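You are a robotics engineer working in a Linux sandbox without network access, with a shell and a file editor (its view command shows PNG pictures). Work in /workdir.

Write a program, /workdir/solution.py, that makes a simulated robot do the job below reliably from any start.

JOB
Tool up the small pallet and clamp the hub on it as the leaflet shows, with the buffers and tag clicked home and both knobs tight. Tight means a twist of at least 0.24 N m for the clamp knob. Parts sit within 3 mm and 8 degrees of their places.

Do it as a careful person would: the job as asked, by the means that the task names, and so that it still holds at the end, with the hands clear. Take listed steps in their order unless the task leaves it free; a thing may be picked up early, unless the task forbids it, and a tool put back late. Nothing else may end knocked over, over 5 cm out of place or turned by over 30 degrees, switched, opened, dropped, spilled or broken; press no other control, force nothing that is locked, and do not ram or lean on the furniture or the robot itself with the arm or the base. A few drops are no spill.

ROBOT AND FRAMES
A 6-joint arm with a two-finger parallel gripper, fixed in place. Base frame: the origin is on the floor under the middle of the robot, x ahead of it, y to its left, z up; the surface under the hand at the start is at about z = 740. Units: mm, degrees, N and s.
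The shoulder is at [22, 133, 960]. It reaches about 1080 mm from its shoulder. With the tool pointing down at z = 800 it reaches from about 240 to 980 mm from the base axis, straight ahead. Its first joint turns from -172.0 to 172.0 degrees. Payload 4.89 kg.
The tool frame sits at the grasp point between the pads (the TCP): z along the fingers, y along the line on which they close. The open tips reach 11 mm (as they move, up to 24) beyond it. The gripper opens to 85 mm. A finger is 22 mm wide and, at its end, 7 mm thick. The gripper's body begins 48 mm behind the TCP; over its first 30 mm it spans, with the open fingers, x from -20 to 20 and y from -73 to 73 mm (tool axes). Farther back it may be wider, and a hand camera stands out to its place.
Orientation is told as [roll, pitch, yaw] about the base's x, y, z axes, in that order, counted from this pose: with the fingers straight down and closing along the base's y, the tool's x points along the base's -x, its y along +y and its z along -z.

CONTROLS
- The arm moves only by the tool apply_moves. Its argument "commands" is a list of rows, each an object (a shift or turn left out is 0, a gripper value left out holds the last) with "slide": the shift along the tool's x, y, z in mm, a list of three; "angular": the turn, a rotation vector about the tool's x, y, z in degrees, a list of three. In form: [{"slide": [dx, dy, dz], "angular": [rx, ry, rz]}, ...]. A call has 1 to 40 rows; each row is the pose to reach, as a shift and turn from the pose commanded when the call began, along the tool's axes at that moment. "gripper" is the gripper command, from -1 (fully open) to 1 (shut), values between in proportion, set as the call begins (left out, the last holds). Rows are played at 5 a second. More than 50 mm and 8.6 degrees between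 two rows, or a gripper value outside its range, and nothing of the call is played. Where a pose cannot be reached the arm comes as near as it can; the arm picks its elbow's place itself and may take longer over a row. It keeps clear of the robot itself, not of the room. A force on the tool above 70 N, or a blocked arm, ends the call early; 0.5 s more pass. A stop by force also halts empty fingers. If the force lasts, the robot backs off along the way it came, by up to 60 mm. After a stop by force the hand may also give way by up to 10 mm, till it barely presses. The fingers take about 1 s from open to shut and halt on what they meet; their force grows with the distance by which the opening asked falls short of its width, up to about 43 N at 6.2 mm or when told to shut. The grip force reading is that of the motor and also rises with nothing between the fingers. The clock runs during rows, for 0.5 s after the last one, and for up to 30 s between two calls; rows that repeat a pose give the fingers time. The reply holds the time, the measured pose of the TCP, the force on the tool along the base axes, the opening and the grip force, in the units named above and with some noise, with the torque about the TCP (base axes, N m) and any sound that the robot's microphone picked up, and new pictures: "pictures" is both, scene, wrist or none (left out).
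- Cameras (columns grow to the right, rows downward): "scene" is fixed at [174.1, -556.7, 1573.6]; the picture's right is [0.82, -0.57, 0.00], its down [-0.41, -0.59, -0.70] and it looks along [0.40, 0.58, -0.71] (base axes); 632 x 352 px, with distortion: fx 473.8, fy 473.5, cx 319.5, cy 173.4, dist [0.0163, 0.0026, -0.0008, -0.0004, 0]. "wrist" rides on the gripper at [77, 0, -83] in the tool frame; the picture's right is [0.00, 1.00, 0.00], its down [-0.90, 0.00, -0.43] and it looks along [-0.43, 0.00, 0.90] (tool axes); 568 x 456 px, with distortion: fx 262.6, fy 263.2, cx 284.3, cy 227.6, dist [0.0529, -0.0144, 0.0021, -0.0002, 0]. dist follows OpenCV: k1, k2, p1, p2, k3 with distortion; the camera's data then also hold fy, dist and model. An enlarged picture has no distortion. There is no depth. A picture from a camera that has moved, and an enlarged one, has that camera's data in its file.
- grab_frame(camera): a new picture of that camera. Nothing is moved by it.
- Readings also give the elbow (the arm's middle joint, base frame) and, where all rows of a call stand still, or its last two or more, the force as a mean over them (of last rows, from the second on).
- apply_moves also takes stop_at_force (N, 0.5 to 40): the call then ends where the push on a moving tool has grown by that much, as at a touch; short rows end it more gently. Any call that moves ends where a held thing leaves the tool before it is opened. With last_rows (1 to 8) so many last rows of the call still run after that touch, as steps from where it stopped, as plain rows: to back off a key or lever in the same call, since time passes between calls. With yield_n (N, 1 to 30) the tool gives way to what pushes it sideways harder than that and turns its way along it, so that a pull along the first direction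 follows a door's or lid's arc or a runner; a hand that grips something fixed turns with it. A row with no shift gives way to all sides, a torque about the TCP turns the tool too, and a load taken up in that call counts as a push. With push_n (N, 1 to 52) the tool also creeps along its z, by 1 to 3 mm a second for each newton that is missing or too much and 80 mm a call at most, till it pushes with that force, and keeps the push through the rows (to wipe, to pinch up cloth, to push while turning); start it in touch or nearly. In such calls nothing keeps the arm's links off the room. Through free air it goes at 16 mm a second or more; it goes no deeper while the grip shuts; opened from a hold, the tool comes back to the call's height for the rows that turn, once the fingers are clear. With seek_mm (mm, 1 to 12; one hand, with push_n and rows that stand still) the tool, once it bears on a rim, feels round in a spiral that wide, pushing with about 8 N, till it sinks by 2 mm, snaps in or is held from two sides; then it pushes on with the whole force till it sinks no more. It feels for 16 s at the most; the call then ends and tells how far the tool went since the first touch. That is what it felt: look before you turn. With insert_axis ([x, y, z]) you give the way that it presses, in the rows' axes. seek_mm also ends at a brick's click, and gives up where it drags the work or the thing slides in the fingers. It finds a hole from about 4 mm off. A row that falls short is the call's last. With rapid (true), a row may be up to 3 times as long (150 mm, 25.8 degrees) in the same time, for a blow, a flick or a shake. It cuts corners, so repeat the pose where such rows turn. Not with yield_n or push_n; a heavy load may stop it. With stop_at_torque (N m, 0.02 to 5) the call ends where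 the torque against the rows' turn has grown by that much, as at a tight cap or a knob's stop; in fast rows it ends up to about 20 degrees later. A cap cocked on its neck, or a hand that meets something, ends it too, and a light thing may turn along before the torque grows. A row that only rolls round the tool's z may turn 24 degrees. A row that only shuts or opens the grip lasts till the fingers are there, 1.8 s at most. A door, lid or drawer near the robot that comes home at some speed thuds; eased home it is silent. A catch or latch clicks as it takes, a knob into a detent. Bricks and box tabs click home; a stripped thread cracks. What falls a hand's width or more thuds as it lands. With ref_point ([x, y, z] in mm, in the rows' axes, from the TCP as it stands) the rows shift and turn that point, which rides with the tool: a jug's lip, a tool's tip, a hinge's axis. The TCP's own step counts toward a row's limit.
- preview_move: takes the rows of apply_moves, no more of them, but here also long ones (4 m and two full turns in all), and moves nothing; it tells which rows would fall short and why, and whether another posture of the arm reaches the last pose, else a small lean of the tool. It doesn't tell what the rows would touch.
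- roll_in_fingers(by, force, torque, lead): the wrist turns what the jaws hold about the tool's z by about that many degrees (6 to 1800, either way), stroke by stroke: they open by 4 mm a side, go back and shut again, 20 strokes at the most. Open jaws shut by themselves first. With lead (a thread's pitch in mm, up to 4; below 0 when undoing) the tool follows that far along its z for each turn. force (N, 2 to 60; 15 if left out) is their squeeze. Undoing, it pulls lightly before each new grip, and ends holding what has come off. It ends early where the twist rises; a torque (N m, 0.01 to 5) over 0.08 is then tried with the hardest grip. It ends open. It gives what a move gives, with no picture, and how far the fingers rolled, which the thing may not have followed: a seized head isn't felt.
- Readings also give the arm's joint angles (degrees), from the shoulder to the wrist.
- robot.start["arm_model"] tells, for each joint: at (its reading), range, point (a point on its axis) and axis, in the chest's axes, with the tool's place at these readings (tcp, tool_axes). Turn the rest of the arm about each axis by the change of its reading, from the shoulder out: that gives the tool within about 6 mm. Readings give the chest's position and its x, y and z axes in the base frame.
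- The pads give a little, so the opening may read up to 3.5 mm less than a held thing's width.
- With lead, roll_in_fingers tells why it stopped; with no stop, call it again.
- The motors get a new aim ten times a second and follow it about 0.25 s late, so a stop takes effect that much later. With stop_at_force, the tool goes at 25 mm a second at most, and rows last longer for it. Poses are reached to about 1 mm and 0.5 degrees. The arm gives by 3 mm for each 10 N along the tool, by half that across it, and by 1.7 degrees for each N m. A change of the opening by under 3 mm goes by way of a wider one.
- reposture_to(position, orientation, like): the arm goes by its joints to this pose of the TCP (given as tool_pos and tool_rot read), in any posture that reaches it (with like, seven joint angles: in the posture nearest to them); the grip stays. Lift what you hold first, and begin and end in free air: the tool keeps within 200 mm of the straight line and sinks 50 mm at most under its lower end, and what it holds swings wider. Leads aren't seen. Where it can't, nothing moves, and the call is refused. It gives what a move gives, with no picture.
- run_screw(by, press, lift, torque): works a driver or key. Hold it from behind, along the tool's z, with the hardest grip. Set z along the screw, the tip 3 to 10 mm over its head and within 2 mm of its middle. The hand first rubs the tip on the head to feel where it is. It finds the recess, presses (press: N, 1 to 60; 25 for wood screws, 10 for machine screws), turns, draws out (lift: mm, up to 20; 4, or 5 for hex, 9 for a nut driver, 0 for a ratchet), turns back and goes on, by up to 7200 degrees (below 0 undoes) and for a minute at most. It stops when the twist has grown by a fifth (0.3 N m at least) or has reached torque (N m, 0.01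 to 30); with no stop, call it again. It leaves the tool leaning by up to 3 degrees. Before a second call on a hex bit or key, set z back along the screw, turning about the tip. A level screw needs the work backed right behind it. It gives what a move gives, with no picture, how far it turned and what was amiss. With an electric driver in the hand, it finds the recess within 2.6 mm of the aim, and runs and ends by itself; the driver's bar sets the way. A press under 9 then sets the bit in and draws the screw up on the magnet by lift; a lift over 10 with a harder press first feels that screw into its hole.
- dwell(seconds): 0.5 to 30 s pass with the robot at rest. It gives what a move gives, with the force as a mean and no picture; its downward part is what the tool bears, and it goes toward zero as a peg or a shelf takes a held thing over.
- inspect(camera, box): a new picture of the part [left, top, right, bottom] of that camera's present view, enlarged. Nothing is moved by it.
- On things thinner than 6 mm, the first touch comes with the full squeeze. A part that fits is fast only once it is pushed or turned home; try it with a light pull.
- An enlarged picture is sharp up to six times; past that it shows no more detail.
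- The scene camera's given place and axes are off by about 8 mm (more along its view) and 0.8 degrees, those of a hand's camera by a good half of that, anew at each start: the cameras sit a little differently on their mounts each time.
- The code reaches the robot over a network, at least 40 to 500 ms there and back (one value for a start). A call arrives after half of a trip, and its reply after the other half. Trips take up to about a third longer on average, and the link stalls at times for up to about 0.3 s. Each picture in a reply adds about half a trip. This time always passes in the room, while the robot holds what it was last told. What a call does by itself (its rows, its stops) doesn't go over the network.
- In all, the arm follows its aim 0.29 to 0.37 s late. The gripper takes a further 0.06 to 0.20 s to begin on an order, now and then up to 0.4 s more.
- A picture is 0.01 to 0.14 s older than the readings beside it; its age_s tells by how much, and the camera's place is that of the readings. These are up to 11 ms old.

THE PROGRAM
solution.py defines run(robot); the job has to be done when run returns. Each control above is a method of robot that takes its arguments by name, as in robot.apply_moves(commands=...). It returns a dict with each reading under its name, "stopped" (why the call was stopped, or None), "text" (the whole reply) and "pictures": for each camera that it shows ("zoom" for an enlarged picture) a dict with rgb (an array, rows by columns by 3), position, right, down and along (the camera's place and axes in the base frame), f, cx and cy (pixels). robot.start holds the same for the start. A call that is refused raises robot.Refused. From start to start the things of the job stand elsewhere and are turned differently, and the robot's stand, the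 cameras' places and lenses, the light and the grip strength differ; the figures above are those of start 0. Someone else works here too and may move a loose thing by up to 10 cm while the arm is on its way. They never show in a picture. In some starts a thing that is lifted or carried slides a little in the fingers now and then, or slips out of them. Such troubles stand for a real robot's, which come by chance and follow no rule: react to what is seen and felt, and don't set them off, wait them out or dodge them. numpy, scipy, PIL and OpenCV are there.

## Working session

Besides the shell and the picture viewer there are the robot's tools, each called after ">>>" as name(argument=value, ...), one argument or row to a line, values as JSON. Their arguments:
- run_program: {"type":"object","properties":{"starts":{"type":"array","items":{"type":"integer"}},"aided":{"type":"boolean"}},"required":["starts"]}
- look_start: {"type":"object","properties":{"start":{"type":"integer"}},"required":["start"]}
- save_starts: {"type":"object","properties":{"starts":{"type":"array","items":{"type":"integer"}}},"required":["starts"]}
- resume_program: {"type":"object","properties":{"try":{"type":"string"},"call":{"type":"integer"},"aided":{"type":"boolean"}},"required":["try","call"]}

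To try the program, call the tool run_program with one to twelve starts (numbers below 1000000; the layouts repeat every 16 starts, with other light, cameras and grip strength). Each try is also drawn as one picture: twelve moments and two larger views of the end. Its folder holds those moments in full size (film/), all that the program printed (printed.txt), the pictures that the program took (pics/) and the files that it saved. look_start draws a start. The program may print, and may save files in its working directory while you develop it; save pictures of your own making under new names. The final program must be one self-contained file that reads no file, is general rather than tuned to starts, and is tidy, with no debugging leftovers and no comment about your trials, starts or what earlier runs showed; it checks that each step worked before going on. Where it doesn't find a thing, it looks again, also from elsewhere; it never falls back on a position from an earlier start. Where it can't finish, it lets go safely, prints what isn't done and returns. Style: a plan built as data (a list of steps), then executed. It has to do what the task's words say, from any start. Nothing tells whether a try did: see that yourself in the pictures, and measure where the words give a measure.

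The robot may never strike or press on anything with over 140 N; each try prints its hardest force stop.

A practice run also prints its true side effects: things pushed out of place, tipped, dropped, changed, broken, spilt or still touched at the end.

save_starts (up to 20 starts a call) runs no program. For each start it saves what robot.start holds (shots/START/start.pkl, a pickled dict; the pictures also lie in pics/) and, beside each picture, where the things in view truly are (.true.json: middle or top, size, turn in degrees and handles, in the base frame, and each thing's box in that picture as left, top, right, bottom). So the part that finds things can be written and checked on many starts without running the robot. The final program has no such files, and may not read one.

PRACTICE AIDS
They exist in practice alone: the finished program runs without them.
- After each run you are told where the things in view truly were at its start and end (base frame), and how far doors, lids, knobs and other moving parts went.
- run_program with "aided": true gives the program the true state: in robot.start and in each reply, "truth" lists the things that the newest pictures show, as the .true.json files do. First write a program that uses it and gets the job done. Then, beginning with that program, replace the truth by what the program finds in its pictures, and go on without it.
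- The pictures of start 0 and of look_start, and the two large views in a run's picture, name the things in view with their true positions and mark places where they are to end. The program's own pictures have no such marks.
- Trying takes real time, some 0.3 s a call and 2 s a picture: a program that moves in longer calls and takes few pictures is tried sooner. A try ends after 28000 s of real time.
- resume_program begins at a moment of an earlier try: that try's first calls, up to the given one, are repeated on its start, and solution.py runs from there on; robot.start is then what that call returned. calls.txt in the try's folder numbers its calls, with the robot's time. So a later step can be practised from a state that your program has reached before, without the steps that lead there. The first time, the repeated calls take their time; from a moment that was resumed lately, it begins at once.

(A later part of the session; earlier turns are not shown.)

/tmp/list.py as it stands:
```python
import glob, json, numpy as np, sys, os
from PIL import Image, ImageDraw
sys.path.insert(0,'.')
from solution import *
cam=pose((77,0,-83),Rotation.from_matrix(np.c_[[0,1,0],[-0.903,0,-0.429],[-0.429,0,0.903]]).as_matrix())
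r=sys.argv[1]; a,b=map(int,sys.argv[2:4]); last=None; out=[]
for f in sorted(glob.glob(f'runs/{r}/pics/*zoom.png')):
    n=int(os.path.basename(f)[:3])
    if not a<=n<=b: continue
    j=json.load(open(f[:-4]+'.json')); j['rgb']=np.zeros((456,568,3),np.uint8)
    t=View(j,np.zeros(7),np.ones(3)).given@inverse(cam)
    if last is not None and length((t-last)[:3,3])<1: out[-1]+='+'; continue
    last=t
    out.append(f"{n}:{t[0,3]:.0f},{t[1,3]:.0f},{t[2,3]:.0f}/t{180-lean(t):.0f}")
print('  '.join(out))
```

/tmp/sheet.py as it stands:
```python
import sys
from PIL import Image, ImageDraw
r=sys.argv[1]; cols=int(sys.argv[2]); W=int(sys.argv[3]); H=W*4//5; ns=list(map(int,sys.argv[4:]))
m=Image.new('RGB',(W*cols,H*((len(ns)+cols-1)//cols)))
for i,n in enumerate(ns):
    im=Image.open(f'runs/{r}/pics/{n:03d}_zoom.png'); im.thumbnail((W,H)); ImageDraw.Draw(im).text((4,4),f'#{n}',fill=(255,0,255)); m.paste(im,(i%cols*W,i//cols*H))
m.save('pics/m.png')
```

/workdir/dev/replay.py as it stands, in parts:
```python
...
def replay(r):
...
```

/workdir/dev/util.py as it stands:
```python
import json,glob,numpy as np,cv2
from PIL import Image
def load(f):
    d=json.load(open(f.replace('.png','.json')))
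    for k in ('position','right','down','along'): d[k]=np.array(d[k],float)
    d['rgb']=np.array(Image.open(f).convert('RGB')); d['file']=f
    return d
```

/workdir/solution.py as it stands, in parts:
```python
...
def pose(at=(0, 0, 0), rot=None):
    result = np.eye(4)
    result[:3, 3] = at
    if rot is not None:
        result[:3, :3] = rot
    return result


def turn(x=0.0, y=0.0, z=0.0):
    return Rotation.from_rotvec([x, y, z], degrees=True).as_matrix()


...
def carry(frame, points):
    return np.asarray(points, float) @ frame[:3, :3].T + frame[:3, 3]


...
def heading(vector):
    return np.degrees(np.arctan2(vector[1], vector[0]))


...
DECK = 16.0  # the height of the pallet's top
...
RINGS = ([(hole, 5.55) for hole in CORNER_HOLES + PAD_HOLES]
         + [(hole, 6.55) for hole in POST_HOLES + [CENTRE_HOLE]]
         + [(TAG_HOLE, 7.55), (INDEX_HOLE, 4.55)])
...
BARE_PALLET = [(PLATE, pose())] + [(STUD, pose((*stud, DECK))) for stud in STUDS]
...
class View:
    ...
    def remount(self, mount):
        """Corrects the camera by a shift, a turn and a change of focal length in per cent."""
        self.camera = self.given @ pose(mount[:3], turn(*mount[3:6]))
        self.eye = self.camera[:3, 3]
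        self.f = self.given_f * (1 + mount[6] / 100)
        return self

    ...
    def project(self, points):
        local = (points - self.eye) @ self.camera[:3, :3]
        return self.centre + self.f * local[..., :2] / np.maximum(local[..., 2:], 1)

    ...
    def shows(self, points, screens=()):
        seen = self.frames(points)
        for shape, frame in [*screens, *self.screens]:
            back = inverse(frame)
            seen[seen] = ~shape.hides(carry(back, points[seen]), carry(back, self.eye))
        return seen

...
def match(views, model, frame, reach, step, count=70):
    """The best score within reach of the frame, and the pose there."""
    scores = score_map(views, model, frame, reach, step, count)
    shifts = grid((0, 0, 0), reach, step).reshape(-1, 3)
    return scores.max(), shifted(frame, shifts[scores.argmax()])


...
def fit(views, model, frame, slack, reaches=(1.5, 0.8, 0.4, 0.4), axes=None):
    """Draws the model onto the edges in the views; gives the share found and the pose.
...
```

View /workdir/pics/m.png

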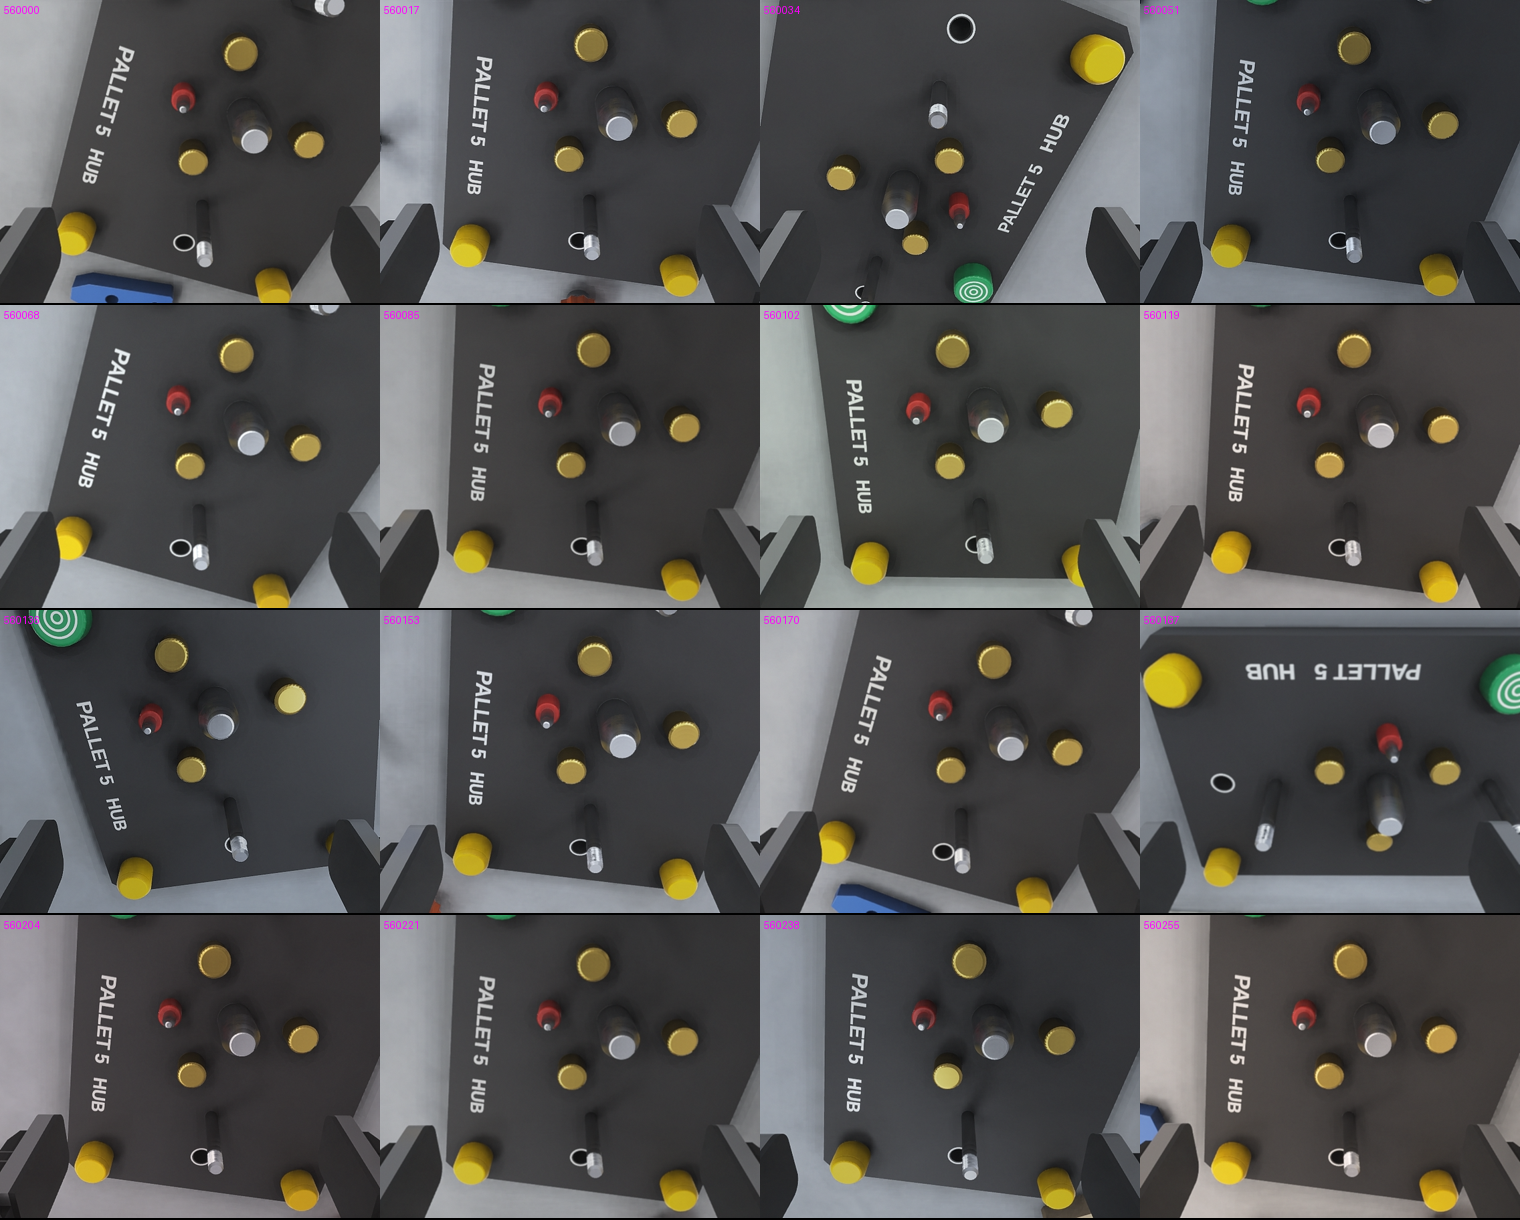

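```bash
cd /workdir && python3 /tmp/list.py 039_start560204 40 300; python3 /tmp/list.py 037_start560034 285 330; python3 /tmp/list.py 037_start560068 115 180; python3 /tmp/list.py 038_start560119 115 200;  python3 /tmp/list.py 039_start560221 265 380; cat dev/replay.py
```

```text
41:831,313,1052/t11+  45:677,558,1052/t11+  48:449,737,1052/t11+  53:771,128,922/t0  55:718,299,923/t0  58:700,228,942/t15  61:769,222,890/t15  63:701,223,983/t0  66:692,204,923/t0  71:429,-93,1052/t0+  75:424,115,1052/t0+  78:311,288,1052/t0+  82:408,468,1052/t0+  85:567,286,1052/t0+  89:639,54,1052/t0+  92:611,-186,1051/t0+  96:785,-266,1052/t11+  99:829,-69,1052/t11+  103:821,133,1052/t11+  106:761,325,1052/t11+  110:653,495,1052/t11+  113:504,632,1052/t11+  117:769,128,919/t0  119:716,300,920/t0  121:699,228,939/t15  124:768,222,886/t15  127:699,223,979/t0  129:690,204,920/t0  134:643,165,862/t0  138:583,165,826/t0  141:583,166,774/t0  145:616,374,879/t0  147:641,309,820/t0+  156:646,290,862/t0  159:806,-241,860/t0  163:754,-212,826/t0  166:753,-212,775/t0  170:616,28,878/t0  172:640,93,820/t0+  181:646,111,862/t0  184:624,-243,864/t0  187:578,-205,825/t0  191:578,-204,774/t0  194:839,58,876/t0  196:778,94,820/t0+  205:762,103,862/t0  208:900,-237,863/t0  212:843,-216,826/t0  219:882,-263,862/t0  223:797,-121,1027/t0+  226:755,-274,1028/t0+  229:879,-179,1027/t0+  234:842,-210,859/t0  237:815,-204,811/t27  240:795,-198,765/t27  244:563,-99,794/t12  252:524,-51,858/t0  256:563,-100,818/t0  259:563,-99,768/t0  263:573,-105,791/t52  271:615,-131,860/t0  274:563,-100,824/t0  277:563,-100,774/t0  280:846,331,878/t0  283:778,307,820/t0+  291:760,301,862/t0  294:945,-58,859/t0  297:886,-48,824/t0
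288:493,194,866/t0  291:845,307,863/t0  294:787,299,829/t0  297:690,347,1032/t0+  301:753,200,1032/t0+  304:833,318,1032/t0+  308:752,374,875/t23  311:771,335,816/t23  314:761,353,770/t23  319:710,111,791/t66  326:757,128,862/t0  330:698,129,827/t0
116:507,157,866/t1  120:773,144,863/t0  123:712,143,828/t0  131:763,173,865/t0  134:627,205,1032/t0+  138:660,49,1031/t0+  141:760,155,1030/t0+  146:662,104,878/t23  149:650,139,814/t23  153:657,121,770/t23  156:489,0,782/t67  164:489,1,881/t23  167:504,44,819/t23  171:497,24,769/t23  174:508,40,789/t67
117:711,223,866/t1  121:927,-43,868/t0  124:868,-32,826/t0  127:801,49,1030/t0+  131:794,-109,1031/t0+  134:917,-34,1031/t0+  139:849,146,865/t0  142:789,148,828/t0  146:790,145,777/t0  149:823,371,881/t0  151:757,348,822/t0+  160:737,342,865/t0  163:884,46,881/t0  167:851,38,815/t0  172:798,126,791/t0  180:803,137,875/t23  184:781,102,815/t23  187:790,120,769/t23  192:508,152,787/t66  199:577,163,867/t0
266:704,225,864/t0  269:767,597,824/t27  273:791,666,820/t27  276:799,687,773/t27  281:477,642,1031/t0+  285:602,543,1031/t0+  288:565,694,1032/t0+  292:695,426,865/t0  295:644,396,829/t0  300:644,396,777/t0  303:694,331,881/t0  305:673,264,823/t0+  313:668,245,866/t0  317:530,641,875/t23  320:489,627,816/t23  323:509,634,769/t23  326:491,643,789/t67  334:549,671,863/t0  337:506,629,827/t0  344:528,685,863/t0  347:400,618,1031/t0+  351:531,526,1031/t0  352:532,527,1031/t0  354:536,671,1031/t0+  358:543,592,874/t23  361:513,622,815/t23  364:527,608,769/t23  369:491,623,791/t67  376:548,650,863/t0  379:506,610,827/t0
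# rebuilds a Bench from the pictures of a run without hooks
exec(open('/workdir/dev/lib.py').read())
import os
class FakeRobot:
    def __init__(s,start): s.start=start
def replay(r):
    d=rundir(r); n=int(d.split('start')[-1])
    start=pickle.load(open(f'/workdir/shots/{n if os.path.exists(f"/workdir/shots/{n}") else n%16}/start.pkl','rb'))
    b=Bench(FakeRobot(start),[s.part for s in PLAN if s.action!='tighten'])
    fs={int(os.path.basename(f).split('_')[0]):f for f in glob.glob(d+'/pics/*zoom.png')}
    def view(k,op=85):
        v=View(load(fs[k]),b.mount,b.tint); v.tool=v.given@inverse(b.camera_in_tool); v.screens=finger_model(v.tool,op); return v
    ks=sorted(fs); m=0
    while length(view(ks[m+1]).eye-view(ks[m]).eye)<2: m+=2
    b.scan=lambda:[view(k) for k in ks[:m]]
    it=iter(ks[m:m+6]); b.travel=lambda c:True; b.look=lambda *a:view(next(it))
    b.survey()
    del b.scan,b.travel,b.look
    view.keys=ks
    return b,view
def call_of(r,view,k):
    ins=[int(l.split()[0]) for l in open(rundir(r)+'/calls.txt') if 'inspect' in l]
    return ins[view.keys.index(k)]
def save_state(r,call,f,i):
    ids={id(f.arm.robot):'robot'}
    for k,v in list(globals().items()):
        if isinstance(v,Part) and k.isupper(): ids[id(v)]=k; ids[id(v.shape)]=k+'.shape'
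        elif isinstance(v,Shape) and k.isupper(): ids[id(v)]=k
    class P(pickle.Pickler):
        def persistent_id(s,o):
            if isinstance(o,type) and o.__name__ in('Fitter','Bench','Arm','Sighting','View','Grip'): return 'cls:'+o.__name__
            if isinstance(o,np.ndarray) and o.ndim==3 and o.dtype==np.uint8: return 'img:%d,%d'%o.shape[:2]
            return ids.get(id(o))
    b=io.BytesIO(); P(b).dump((f,i,call)); open(rundir(r)+f'/state_{call}.bin','wb').write(zlib.compress(b.getvalue()))
```

```bash
cd /workdir && python3 /tmp/sheet.py 039_start560204 6 250 53 55 58 61 63 66 117 119 121 124 127 129 208 212 219 234 237 244 252 256 259 263 271 274
```

```text
(no output)
```

View /workdir/pics/m.png

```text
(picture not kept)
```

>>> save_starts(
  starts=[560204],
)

```text
shots/560204: start.pkl, pics/000_scene.true.json, pics/000_wrist.true.json
```

```bash
cd /workdir && cat src/20_vision.py
```

```text
# ---------------------------------------------------------------- pictures

COLOURS = {  # hue, its tolerance, the least and the most saturation
    "yellow": (52, 14, 0.5, 1), "brass": (48, 14, 0.35, 0.9), "green": (140, 35, 0.25, 1),
    "red": (0, 14, 0.45, 1), "orange": (18, 13, 0.45, 1), "blue": (220, 22, 0.3, 1),
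    "grey": (0, 181, 0, 0.28), "wood": (42, 22, 0.2, 1)}
FINGER, KNUCKLE, LINKAGE = box(22, 14, -38, 0), box(28, 26, -54, -36), box(40, 60, -100, -52)


def finger_reach(opening):
    """How far the fingertips stand beyond the tool point."""
    return np.interp(opening, [0, 20, 34, 50, 68, 85], [24, 24.1, 23.2, 21, 17, 11])


def finger_model(tool, opening):
    return [(shape, tool @ pose((0, side * (opening / 2 + shape.hull[:, 1].max()),
                                 finger_reach(opening))))
            for shape in (FINGER, KNUCKLE, LINKAGE) for side in (-1, 1)]


def packed(image):
    """The image in hundredths, which takes half of the memory."""
    return np.int16(np.rint(100 * np.minimum(image, 327)))


def sample(image, pixels):
    """The image's values at pixels of any shape; zero outside."""
    flat = pixels.reshape(-1, 2).astype(np.float32)
    padded = np.pad(flat, ((0, 512 - len(flat) % 512), (0, 0))).reshape(-1, 512, 2)
    values = cv2.remap(image, padded, None, cv2.INTER_LINEAR).reshape(-1, *image.shape[2:])
    values = values[:len(flat)] / np.float32(100 if image.dtype == np.int16 else 1)
    return values.reshape(*pixels.shape[:-1], *image.shape[2:])


class View:
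    """An undistorted picture with its camera, and the shapes known to stand in its way."""

    def __init__(self, picture, mount, tint, screens=()):
        self.rgb, self.tint = np.asarray(picture["rgb"]), tint
        axes = np.c_[picture["right"], picture["down"], picture["along"]]
        self.given = pose(picture["position"], Rotation.from_matrix(axes).as_matrix())
        self.given_f = picture["f"]
        self.centre = np.array([picture["cx"], picture["cy"]])
        self.screens = list(screens)
        self.tool = None
        self.cache = {}
        self.remount(mount)

    def remount(self, mount):
        """Corrects the camera by a shift, a turn and a change of focal length in per cent."""
        self.camera = self.given @ pose(mount[:3], turn(*mount[3:6]))
        self.eye = self.camera[:3, 3]
        self.f = self.given_f * (1 + mount[6] / 100)
        return self

    def behind(self, screens):
        other = copy.copy(self)
        other.screens = self.screens + list(screens)
        return other

    def project(self, points):
        local = (points - self.eye) @ self.camera[:3, :3]
        return self.centre + self.f * local[..., :2] / np.maximum(local[..., 2:], 1)

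    def scale(self, point):
        """Pixels to the mm."""
        return self.f / max((point - self.eye) @ self.camera[:3, 2], 1)

    def frames(self, points, border=3):
        pixels = self.project(points)
        return ((pixels > border) & (pixels < np.array(self.rgb.shape[1::-1]) - 1 - border)).all(-1)

    def shows(self, points, screens=()):
        seen = self.frames(points)
        for shape, frame in [*screens, *self.screens]:
            back = inverse(frame)
            seen[seen] = ~shape.hides(carry(back, points[seen]), carry(back, self.eye))
        return seen

    def open_area(self):
        """A mask of the pixels that no screen covers."""
        key = ("open", len(self.screens))
        if key not in self.cache:
            self.cache[key] = np.ones(self.rgb.shape[:2], np.uint8)
            for shape, frame in self.screens:
                corners = np.clip(self.project(carry(frame, shape.hull)), -2e4, 2e4)
                cv2.fillConvexPoly(self.cache[key], cv2.convexHull(np.int32(corners)), 0)
        return self.cache[key]

    def contour(self, model, frame, count=None):
        """The model's edge points in sight, their normals in the picture, and their polarity."""
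        placed = [(shape, frame @ place) for shape, place in model]
        rows = []
        for shape, place in placed:
            own = shape.outline(carry(inverse(place), self.eye)).reshape(-1, 3, 3) @ place[:3, :3].T
            own[:, 0] += place[:3, 3]
            rows.append(own)
        rows = np.vstack(rows)
        rows = rows[::max(1, len(rows) // count) if count else 1]
        points, tangents, brighter = rows[self.shows(rows[:, 0], placed)].transpose(1, 0, 2)
        pixels = self.project(points)
        normals = unit(self.project(points + 0.1 * tangents) - pixels)[:, ::-1] * [1, -1]
        polarity = np.sign(((self.project(points + 0.1 * brighter) - pixels) * normals).sum(1))
        return points, normals, polarity * brighter.any(1)

    def blurred(self, blur):
        """The picture without its colour cast, spread by blur px."""
        return cv2.GaussianBlur(self.rgb / np.float32(self.tint), (0, 0), blur)

    def colour(self, name):
        """A mask of the pixels of that colour."""
        if name not in self.cache:
            hue, saturation, value = cv2.split(cv2.cvtColor(self.blurred(0.8), cv2.COLOR_RGB2HSV))
            middle, tolerance, least, most = COLOURS[name]
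            self.cache[name] = np.uint8((np.abs(wrap(hue - middle)) < tolerance) & (value > 22)
                                        & (saturation >= least) & (saturation <= most))
        return self.cache[name]

    def shade(self):
        """Brightness, as a share of the table's."""
        grey = self.blurred(1.0).max(2)
        light = grey > 0.55 * np.percentile(grey, 85)
        return grey / np.float32(np.median(grey[light]))

    def edge_field(self, blur):
        """Edges as vectors at twice their angle, each no longer than one, spread by blur px."""
        octave = round(2 * np.log2(max(blur, 0.7))) / 2
        if octave not in self.cache:
            blur = 2 ** octave
            smooth = self.blurred(blur)
            gx, gy = (cv2.Sobel(smooth, -1, *order) * (blur / 8) for order in ((1, 0), (0, 1)))
            power = (gx ** 2 + gy ** 2).sum(2)
            field = np.dstack([(gx ** 2 - gy ** 2).sum(2), (2 * gx * gy).sum(2)])
            self.cache[octave] = packed(field / (power + 1.5 + 4 * np.median(power))[..., None])
        return self.cache[octave]

    def find_edges(self, points, normals, polarity, reach):
        """How far along each normal the best edge lies, in px, and how distinct it is."""
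        count = int(np.ceil(reach * 2)) + 2
        steps = np.arange(-count, count + 1) / 2
        pixels = self.project(points)[:, None] + steps[:, None] * normals[:, None]
        sideways = normals[:, None, ::-1] * [1, -1]
        if "smooth" not in self.cache:
            self.cache["smooth"] = packed(self.blurred(0.7))
        profile = sum(sample(self.cache["smooth"], pixels + k * sideways) for k in (-1, 0, 1)) / 3
        slope = profile[:, 2:] - profile[:, :-2]
        strength = np.sqrt((slope ** 2).mean(2)) * (slope.sum(2) * polarity[:, None] >= 0)
        before, here, after = strength[:, :-2], strength[:, 1:-1], strength[:, 2:]
        merit = np.sqrt(here) * (here >= before) * (here > after)
        top = np.arange(len(points)), (merit * np.exp(-(steps[2:-2] / reach) ** 2)).argmax(1)
        bend = np.maximum(2 * here[top] - before[top] - after[top], 1e-6)
        offsets = steps[2:-2][top[1]] + np.clip((after[top] - before[top]) / bend, -1, 1) / 4
        power = merit[top] ** 4
        return offsets, power / (power + 2.5)


def score_map(views, model, frame, reach, step, count):
    """How well the model's edges agree with the views, over a level square of shifts."""
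    shifts = grid((0, 0, 0), reach, step)
    total, weight = np.zeros(shifts.shape[:2]), min(0.15 * count, 30)
    for view in views:
        points, normals, _ = view.contour(model, frame, count)
        if len(points):
            field = view.edge_field(0.5 * step * view.scale(frame[:3, 3]))
            doubled = np.c_[normals[:, 0] ** 2 - normals[:, 1] ** 2, 2 * normals.prod(1)]
            edges = sample(field, view.project(points + shifts[:, :, None]))
            total += np.einsum("yxpk,pk->yx", edges, doubled)
            weight += len(points)
    return total / weight


def match(views, model, frame, reach, step, count=70):
    """The best score within reach of the frame, and the pose there."""
    scores = score_map(views, model, frame, reach, step, count)
    shifts = grid((0, 0, 0), reach, step).reshape(-1, 3)
    return scores.max(), shifted(frame, shifts[scores.argmax()])


def match_turned(views, part, frame, yaws, reach, step, count=200):
    """As match, with the part also turned about its middle by each of the yaws."""
    middle = pose(carry(frame, part.shape.middle))
    yaws = yaws if part.period or not is_level(frame) else [0]
    return best(match(views, alone(part), middle @ pose(rot=turn(z=yaw)) @ inverse(middle) @ frame,
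                      reach, step, count) for yaw in yaws)


def fit(views, model, frame, slack, reaches=(1.5, 0.8, 0.4, 0.4), axes=None):
    """Draws the model onto the edges in the views; gives the share found and the pose.

    slack tells how far it may be off along and about each of the axes (by default the
    base's, at the model's origin).
    """
    axes = pose(frame[:3, 3]) if axes is None else axes
    stiffness = 1 / np.maximum(slack, 1e-4) ** 2
    change, share, now = np.zeros(6), 0.0, frame
    for reach in reaches:
        slopes, gaps, weights, spreads = [], [], [], []
        for view in views:
            points, normals, polarity = view.contour(model, now)
            if not len(points):
                continue
            scale = view.scale(points.mean(0))
            offsets, distinct = view.find_edges(points, normals, polarity, max(reach * scale, 1.5))
            ways = [np.broadcast_to(axis, points.shape) for axis in axes[:3, :3].T]
            ways += [np.radians(np.cross(axis, points - axes[:3, 3])) for axis in axes[:3, :3].T]
            moves = view.project(points + 0.01 * np.array(ways)) - view.project(points)
            slopes.append((moves * normals).sum(2).T / 0.01 / scale)
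            gaps.append(offsets / scale)
            weights.append(distinct)
            spreads.append(np.full(len(points), max(0.45 * reach, 0.6 / scale)))
        if not slopes:
            return 0.0, frame
        slopes, gaps, weights, spreads = map(np.concatenate, (slopes, gaps, weights, spreads))
        step = np.zeros(6)
        for _ in range(6):
            trust = weights / (spreads ** 2 + (gaps - slopes @ step) ** 2) / 4
            step = np.linalg.solve((slopes.T * trust) @ slopes + np.diag(stiffness),
                                   slopes.T @ (trust * gaps) - stiffness * change)
        change += step
        share = np.sum(weights * np.exp(-((gaps - slopes @ step) / spreads) ** 2 / 4))
        share /= len(gaps) + 5
        now = axes @ pose(change[:3], turn(*change[3:])) @ inverse(axes) @ frame
    return share, now


def blend(views, images, points):
    """The mean over the views of each one's image at these points, and how many show them."""
    total, count = 0, 0
    for view, image in zip(views, images):
        pixels = view.project(points)
        shown = sample(view.open_area(), pixels)
        total, count = total + shown * sample(image, pixels), count + shown
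    return total / np.maximum(count, 1), count


def peaks(values, spacing, least, most):
    """The indices of the highest local maxima of a map."""
    tops = (values == cv2.dilate(values, np.ones((spacing, spacing)))) & (values > least)
    chosen = []
    for index in sorted(map(tuple, np.argwhere(tops)), key=lambda index: -values[index]):
        if len(chosen) < most and all(length(np.subtract(index, c)) > spacing / 2 for c in chosen):
            chosen.append(index)
    return chosen


def nearest_views(views, point, most):
    views = sorted((view for view in views if view.frames(point, 12)),
                   key=lambda view: length(view.eye - point))
    return list(islice((view for view in views if view.shows(point[None])), most))


def coloured_spots(views, part, centre, reach):
    """Places where the part's colour shows, or for a grey part, grey edges."""
    points = grid(centre + 12 * UP, reach, 3.0)
    masks = [view.colour(part.colour) for view in views]
    if part.colour == "grey":
        masks = [cv2.erode(mask, np.ones((5, 5))) * length(view.edge_field(1.0))
                 for view, mask in zip(views, masks)]
    amount = blend(views, masks, points)[0]
    blur = part.shape.size / 9
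    spot = cv2.GaussianBlur(amount, (0, 0), blur) - cv2.GaussianBlur(amount, (0, 0), 3 * blur)
    return [points[index] for index in peaks(spot, 7, 0.03, 40 if part.colour == "grey" else 20)]


def outlined_spots(views, part, centre, reach):
    """Places where edges show that suit the part standing on the table."""
    step, half = 1.6, 18
    scores = np.block([[score_map(nearest_views(views, tile + part.shape.middle, 3), alone(part),
                                  pose(tile), half * step, step, 50) for tile in row]
                       for row in grid(centre, reach, (2 * half + 1) * step)])
    points = grid(centre + 12 * UP, len(scores) // 2 * step, step)
    return [points[index] for index in peaks(scores, 13, 0.18, 35)]


def colour_weight(views, part, frame):
    """One if the part's place in the views has its colour, else less."""
    points = carry(frame, np.vstack([share * part.width * compass(6) + part.waist * UP
                                     for share in (0.2, 0.3, 0.4)]))
    shown = np.concatenate([
        sample(view.colour(part.colour), view.project(points))[view.shows(points)]
        for view in views])
    share = shown.sum() / max(len(shown), 1)
    return np.interp(share, (0.6, 0.85) if part.colour == "grey" else (0, 0.4), (0.2, 1))


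def likeness(views, part, frame, slack=(3, 3, 0.8, 0, 0, 3)):
    """How like the part the views look near the frame (about one if it is there), and its pose."""
    share, frame = fit(views, alone(part), frame, slack, axes=pose(carry(frame, part.shape.middle)))
    score = max(match(views, alone(part), frame, 0, 0.8, 200)[0], 0)
    return np.sqrt(score / part.clarity * share / 0.75) * colour_weight(views, part, frame), frame


def recognise(views, part, spot, rests, floors):
    """The likeness and pose of the way of resting at this spot that suits the views best."""
    found = []
    for rest in rests:
        period = part.period if is_level(rest) else 360
        base = shifted(rest, -carry(rest, part.shape.middle) * [1, 1, 0])
        for floor in floors:
            rough = [match(views[:3], alone(part), pose((*spot[:2], floor), turn(z=yaw)) @ base,
                           8 + 0.4 * part.shape.size, 2.0, 60)
                     for yaw in np.arange(0, max(period, 1), 10 if period == 30 else 15)]
            for _, frame in sorted(rough, key=lambda entry: -entry[0])[:1 + len(rough) // 8]:
                frame = match_turned(views, part, frame, (-6, -3, 0, 3, 6), 2.4, 0.8)[1]
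                found.append(likeness(views, part, frame))
    score, frame = best(found)
    if score > 0.45 and is_level(frame) and 0 < part.period < 360:
        frame = match_turned(views, part, frame, np.arange(0, part.period, 3), 0, 0.8)[1]
        score, frame = likeness(views, part, frame)
    if len(rests) > 1 and len(views) > 1 and 0.3 < score < 0.85:
        propped = frame
        for _ in range(3):
            other, propped = likeness(views, part, propped, (3, 3, 4, 10, 10, 5))
        if other > max(0.85, score + 0.15):
            return other, propped
    return score, frame


def detect(views, part, centre, reach, rests, floors):
    """Scored poses, best first, of the part resting in the given ways round about centre."""
    spots = outlined_spots(views, part, centre, reach) if part.colour == "grey" else []
    if not spots or len(rests) > 1:
        spots += coloured_spots(views, part, centre, reach)
    found = []
    for spot in spots:
        near = nearest_views(views, spot, 4)
        if near:
            found.append(recognise(near, part, spot, rests, floors(spot)))
    distinct = []
    for score, frame in sorted(found, key=lambda entry: -entry[0]):
        middle = carry(frame, part.shape.middle)
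        if all(length(middle - carry(other, part.shape.middle)) > 0.9 * part.width
               for _, other in distinct):
            distinct.append((score, frame))
    return distinct


def orient_pallet(views, model, frame):
    """The score and pose of the pallet, turned end for end if its holes fit better so."""
    return best((np.mean([match([view], model, way, 4, 1.0, 900)[0] for view in views]), way)
                for way in (frame, frame @ pose(rot=turn(z=180))))


def find_pallet(views, model, centre, reach):
    """The score and pose of the pallet, which shows as a dark rectangle."""
    points = grid(centre + DECK * UP, reach, 4.0)
    dark, count = blend(views, [np.float32(view.shade() < 0.56) for view in views], points)
    dark = np.float32((dark - 0.4) * (count > 0.5))
    tries = []
    for yaw in range(0, 180, 3):
        beyond = beyond_plate(grid((0, 0, 0), 180, 4.0) @ turn(z=yaw))
        response = cv2.filter2D(dark, -1, np.float32(2.0 * (beyond < 0) - (beyond < 25)))
        tries.append((response.max(), yaw, points.reshape(-1, 3)[response.argmax()] - DECK * UP))
    _, yaw, at = best(tries)
    near = sorted(views, key=lambda view: -view.frames(at + PLATE.hull / 2).sum())[:3]
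    rough = [match(near, model, pose(at, turn(z=yaw + change)), 8, 2.0, 250)
             for change in np.arange(-4.5, 5, 1.5)]
    frame = best(rough)[1]
    return orient_pallet(near, model, fit(near, model, frame, (3, 3, 3, 0, 0, 2), (3, 2, 1, 1))[1])


def find_leaflet(views, centre, bearing):
    """The score and pose of the leaflet, which stands beyond centre and faces about this way."""
    beyond = centre + 300 * compass(1, bearing)[0]
    tries = []
    for yaw in bearing + np.arange(-48, 49, 4):
        for at in grid(beyond, 160, 160).reshape(-1, 3):
            frame = pose(at, turn(z=yaw))
            near = sorted(views, key=lambda view: -view.frames(carry(frame, LEAFLET_FACE)).sum())
            tries.append(match(near[:6], LEAFLET, frame, 80, 10.0, 40))
    finals = []
    for _, frame in sorted(tries, key=lambda entry: -entry[0])[:8]:
        frame = fit(views, LEAFLET, frame, (15, 15, 0, 0, 0, 4), (16, 12, 8, 5, 3))[1]
        finals.append(match(views, LEAFLET, frame, 3, 3.0, 300))
    return best(finals)


def calibrate(views, pallet):
    """The camera's correction, the pallet's pose and the misfit in px, from views of the rings."""
    holes = np.array([(*hole, DECK) for hole, _ in RINGS])
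    unknowns = np.zeros(13)
    spread = np.array([5, 5, 5, 0.6, 0.6, 0.6, 1, 20, 20, 20, 0.3, 0.3, 5])

    def placed(values):
        return pallet @ pose(values[7:10], turn(*values[10:]))

    def misses(values, sightings):
        gaps = [view.remount(values).project(carry(placed(values), holes[seen])) - pixels
                for view, seen, pixels in sightings]
        return np.r_[np.concatenate(gaps).ravel() / 0.3, values / spread]

    for reach in (16, 4):
        sightings = []
        for view in views:
            view.remount(unknowns)
            start = match([view], BARE_PALLET, placed(unknowns), reach, 2.0, 400)[1]
            share, frame = fit([view], BARE_PALLET, start, (5, 5, 10, 2, 2, 3), (4, 3, 2, 1, 1, 1))
            seen = view.shows(carry(frame, holes))
            if share > 0.5:
                sightings.append((view, seen, view.project(carry(frame, holes[seen]))))
        if len(sightings) < len(views) - 1:
            return unknowns[:7], pallet, np.inf
        solution = least_squares(misses, unknowns, args=(sightings,), x_scale=spread)
        unknowns = solution.x
    return unknowns[:7], placed(unknowns), 0.3 * np.std(solution.fun[:-13])
```

```bash
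cd /workdir && cat > /tmp/cal.py <<'E'
exec(open('/workdir/dev/replay.py').read())
import solution
def dbg(views,pallet):
    holes = np.array([(*hole, DECK) for hole, _ in RINGS])
    unknowns = np.zeros(13)
    spread = np.array([5, 5, 5, 0.6, 0.6, 0.6, 1, 20, 20, 20, 0.3, 0.3, 5])
    print('pallet',pallet[:3,3].round(1),heading(pallet[:3,0]).round(1))
    def placed(values): return pallet @ pose(values[7:10], turn(*values[10:]))
    def misses(values, sightings):
        gaps = [view.remount(values).project(carry(placed(values), holes[seen])) - pixels for view, seen, pixels in sightings]
        return np.r_[np.concatenate(gaps).ravel() / 0.3, values / spread]
    for reach in (16, 4, 4):
        sightings = []; sh=[]
        for view in views:
            view.remount(unknowns)
            sc,start = match([view], BARE_PALLET, placed(unknowns), reach, 2.0, 400)
            share, frame = fit([view], BARE_PALLET, start, (5, 5, 10, 2, 2, 3), (4, 3, 2, 1, 1, 1))
            seen = view.shows(carry(frame, holes)); sh.append((round(float(sc),2),round(float(share),2)))
            if share > 0.5: sightings.append((view, seen, view.project(carry(frame, holes[seen]))))
        print(reach,sh)
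        s = least_squares(misses, unknowns, args=(sightings,), x_scale=spread); unknowns = s.x
        print('   ',unknowns.round(2),0.3*np.std(s.fun[:-13]))
    return unknowns[:7], placed(unknowns), 0.3 * np.std(s.fun[:-13])
calibrate=dbg
try: solution.calibrate=dbg
except Exception as e: print(e)
b,view=replay('039_start560204')
E
time python3 /tmp/cal.py
```

```text
pallet [704.3 200.8 740. ] -88.7
16 [(0.31, 0.44), (0.3, 0.33), (0.36, 0.91), (0.27, 0.58), (0.37, 0.9), (0.29, 0.43)]
    [-4.35  4.3  -6.49 -0.01  0.62 -0.69 -1.76  1.09  5.13 -1.79  0.82  0.18 -0.56] 0.9624302299049483
4 [(0.83, 0.9), (0.81, 0.93), (0.81, 0.89), (0.86, 0.89), (0.84, 0.88), (0.84, 0.9)]
    [ -1.64   4.59 -12.09  -0.26  -0.05  -0.19  -1.18   0.54   5.13   0.09   0.08   0.03  -1.3 ] 0.19267981334104783
4 [(0.87, 0.91), (0.89, 0.94), (0.83, 0.9), (0.88, 0.9), (0.86, 0.89), (0.9, 0.9)]
    [ -1.66   4.63 -12.71  -0.26  -0.05  -0.19  -0.93   0.54   5.12   0.1    0.07   0.03  -1.3 ] 0.17934554977420028
real	0m38.167s
user	0m37.649s
sys	0m0.755s
```

```bash
cd /workdir && cat dev/lib.py | head -60; grep -h -i "mount" runs/*/printed.txt | head -70
```

```text
import sys,glob,json,time,pickle; sys.path.insert(0,'/workdir/dev')
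from util import *
np.set_printoptions(suppress=True,linewidth=170,precision=2)
for f in sorted(glob.glob('/workdir/src/[0-8]*.py')): exec(compile(open(f).read(),f,'exec'))
ALL=[BUFFER,TAG,CENTRE_PIN,INDEX_PIN,REST_PAD,HEEL_POST,HUB,STRAP,KNOB]
def truth(i):
    T={}
    for c in ('scene','wrist'):
        for t in json.load(open(f'/workdir/shots/{i%16}/pics/000_{c}.true.json'))['things']: T[(t['name'],tuple(t['centre']))]=t
    return list(T.values())
def draw(view,model,frame,im=None,col=(255,0,255)):
    im=np.clip(view.rgb,0,255).astype(np.uint8) if im is None else im
    P,_,_=view.contour(model,frame)
    for u,v in view.project(P): cv2.circle(im,(int(round(u*8)),int(round(v*8))),6,col,-1,cv2.LINE_AA,3)
    return im
def sheet(ims,cols,out='/workdir/pics/m.png',scale=1):
    ims=list(ims)+[0*ims[0]]*(-len(ims)%cols)
    im=np.vstack([np.hstack(ims[i:i+cols]) for i in range(0,len(ims),cols)])
    if scale!=1: im=cv2.resize(im,None,fx=scale,fy=scale,interpolation=cv2.INTER_AREA)
    Image.fromarray(im).save(out)
exec(open('/workdir/src/90_plan.py').read())
import re,io,zlib
def rundir(r): return sorted(glob.glob(f'/workdir/runs/{r}*'))[0]
def state(r,call=None):
    N={'robot':None}
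    for k,v in list(globals().items()):
        if isinstance(v,Part): N[k]=v; N[k+'.shape']=v.shape
        elif isinstance(v,Shape): N[k]=v
    for i,st in enumerate(PLAN): N[f'PLAN{i}']=st
    class U(pickle.Unpickler):
        def persistent_load(s,k): return globals()[k[4:]] if k[:4]=='cls:' else np.zeros((*map(int,k[4:].split(',')),3),np.uint8) if k[:4]=='img:' else N[k]
    cs=sorted(int(re.findall(r'state_(\d+)',f)[0]) for f in glob.glob(rundir(r)+'/state_*'))
    c=max([x for x in cs if x<=call] or cs[:1]) if call else cs[0]
    return U(io.BytesIO(zlib.decompress(open(rundir(r)+f'/state_{c}.bin','rb').read()))).load()[0]
def views_of(r,lo,hi=None,bench=None):
    d=rundir(r); b=bench or state(r,lo).bench; txt=open(d+'/printed.txt').read(); V=[]; op=85
    fs=sorted(glob.glob(d+'/pics/*zoom.png'),key=lambda f:int(f.split('/')[-1].split('_')[0]))
    for l in txt.split('\n'):
        m=re.search(r'#\d+ t.* o ([\d.]+)',l)
        if m: op=float(m[1])
        m=re.search(r'#(\d+) pic(\d+)',l)
        if m and lo<=int(m[1])<=(hi or lo):
            v=View(load(fs[int(m[2])-1]),b.mount,b.tint); v.tool=v.given@inverse(b.camera_in_tool); v.screens=finger_model(v.tool,op); V.append(v)
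    return V
```

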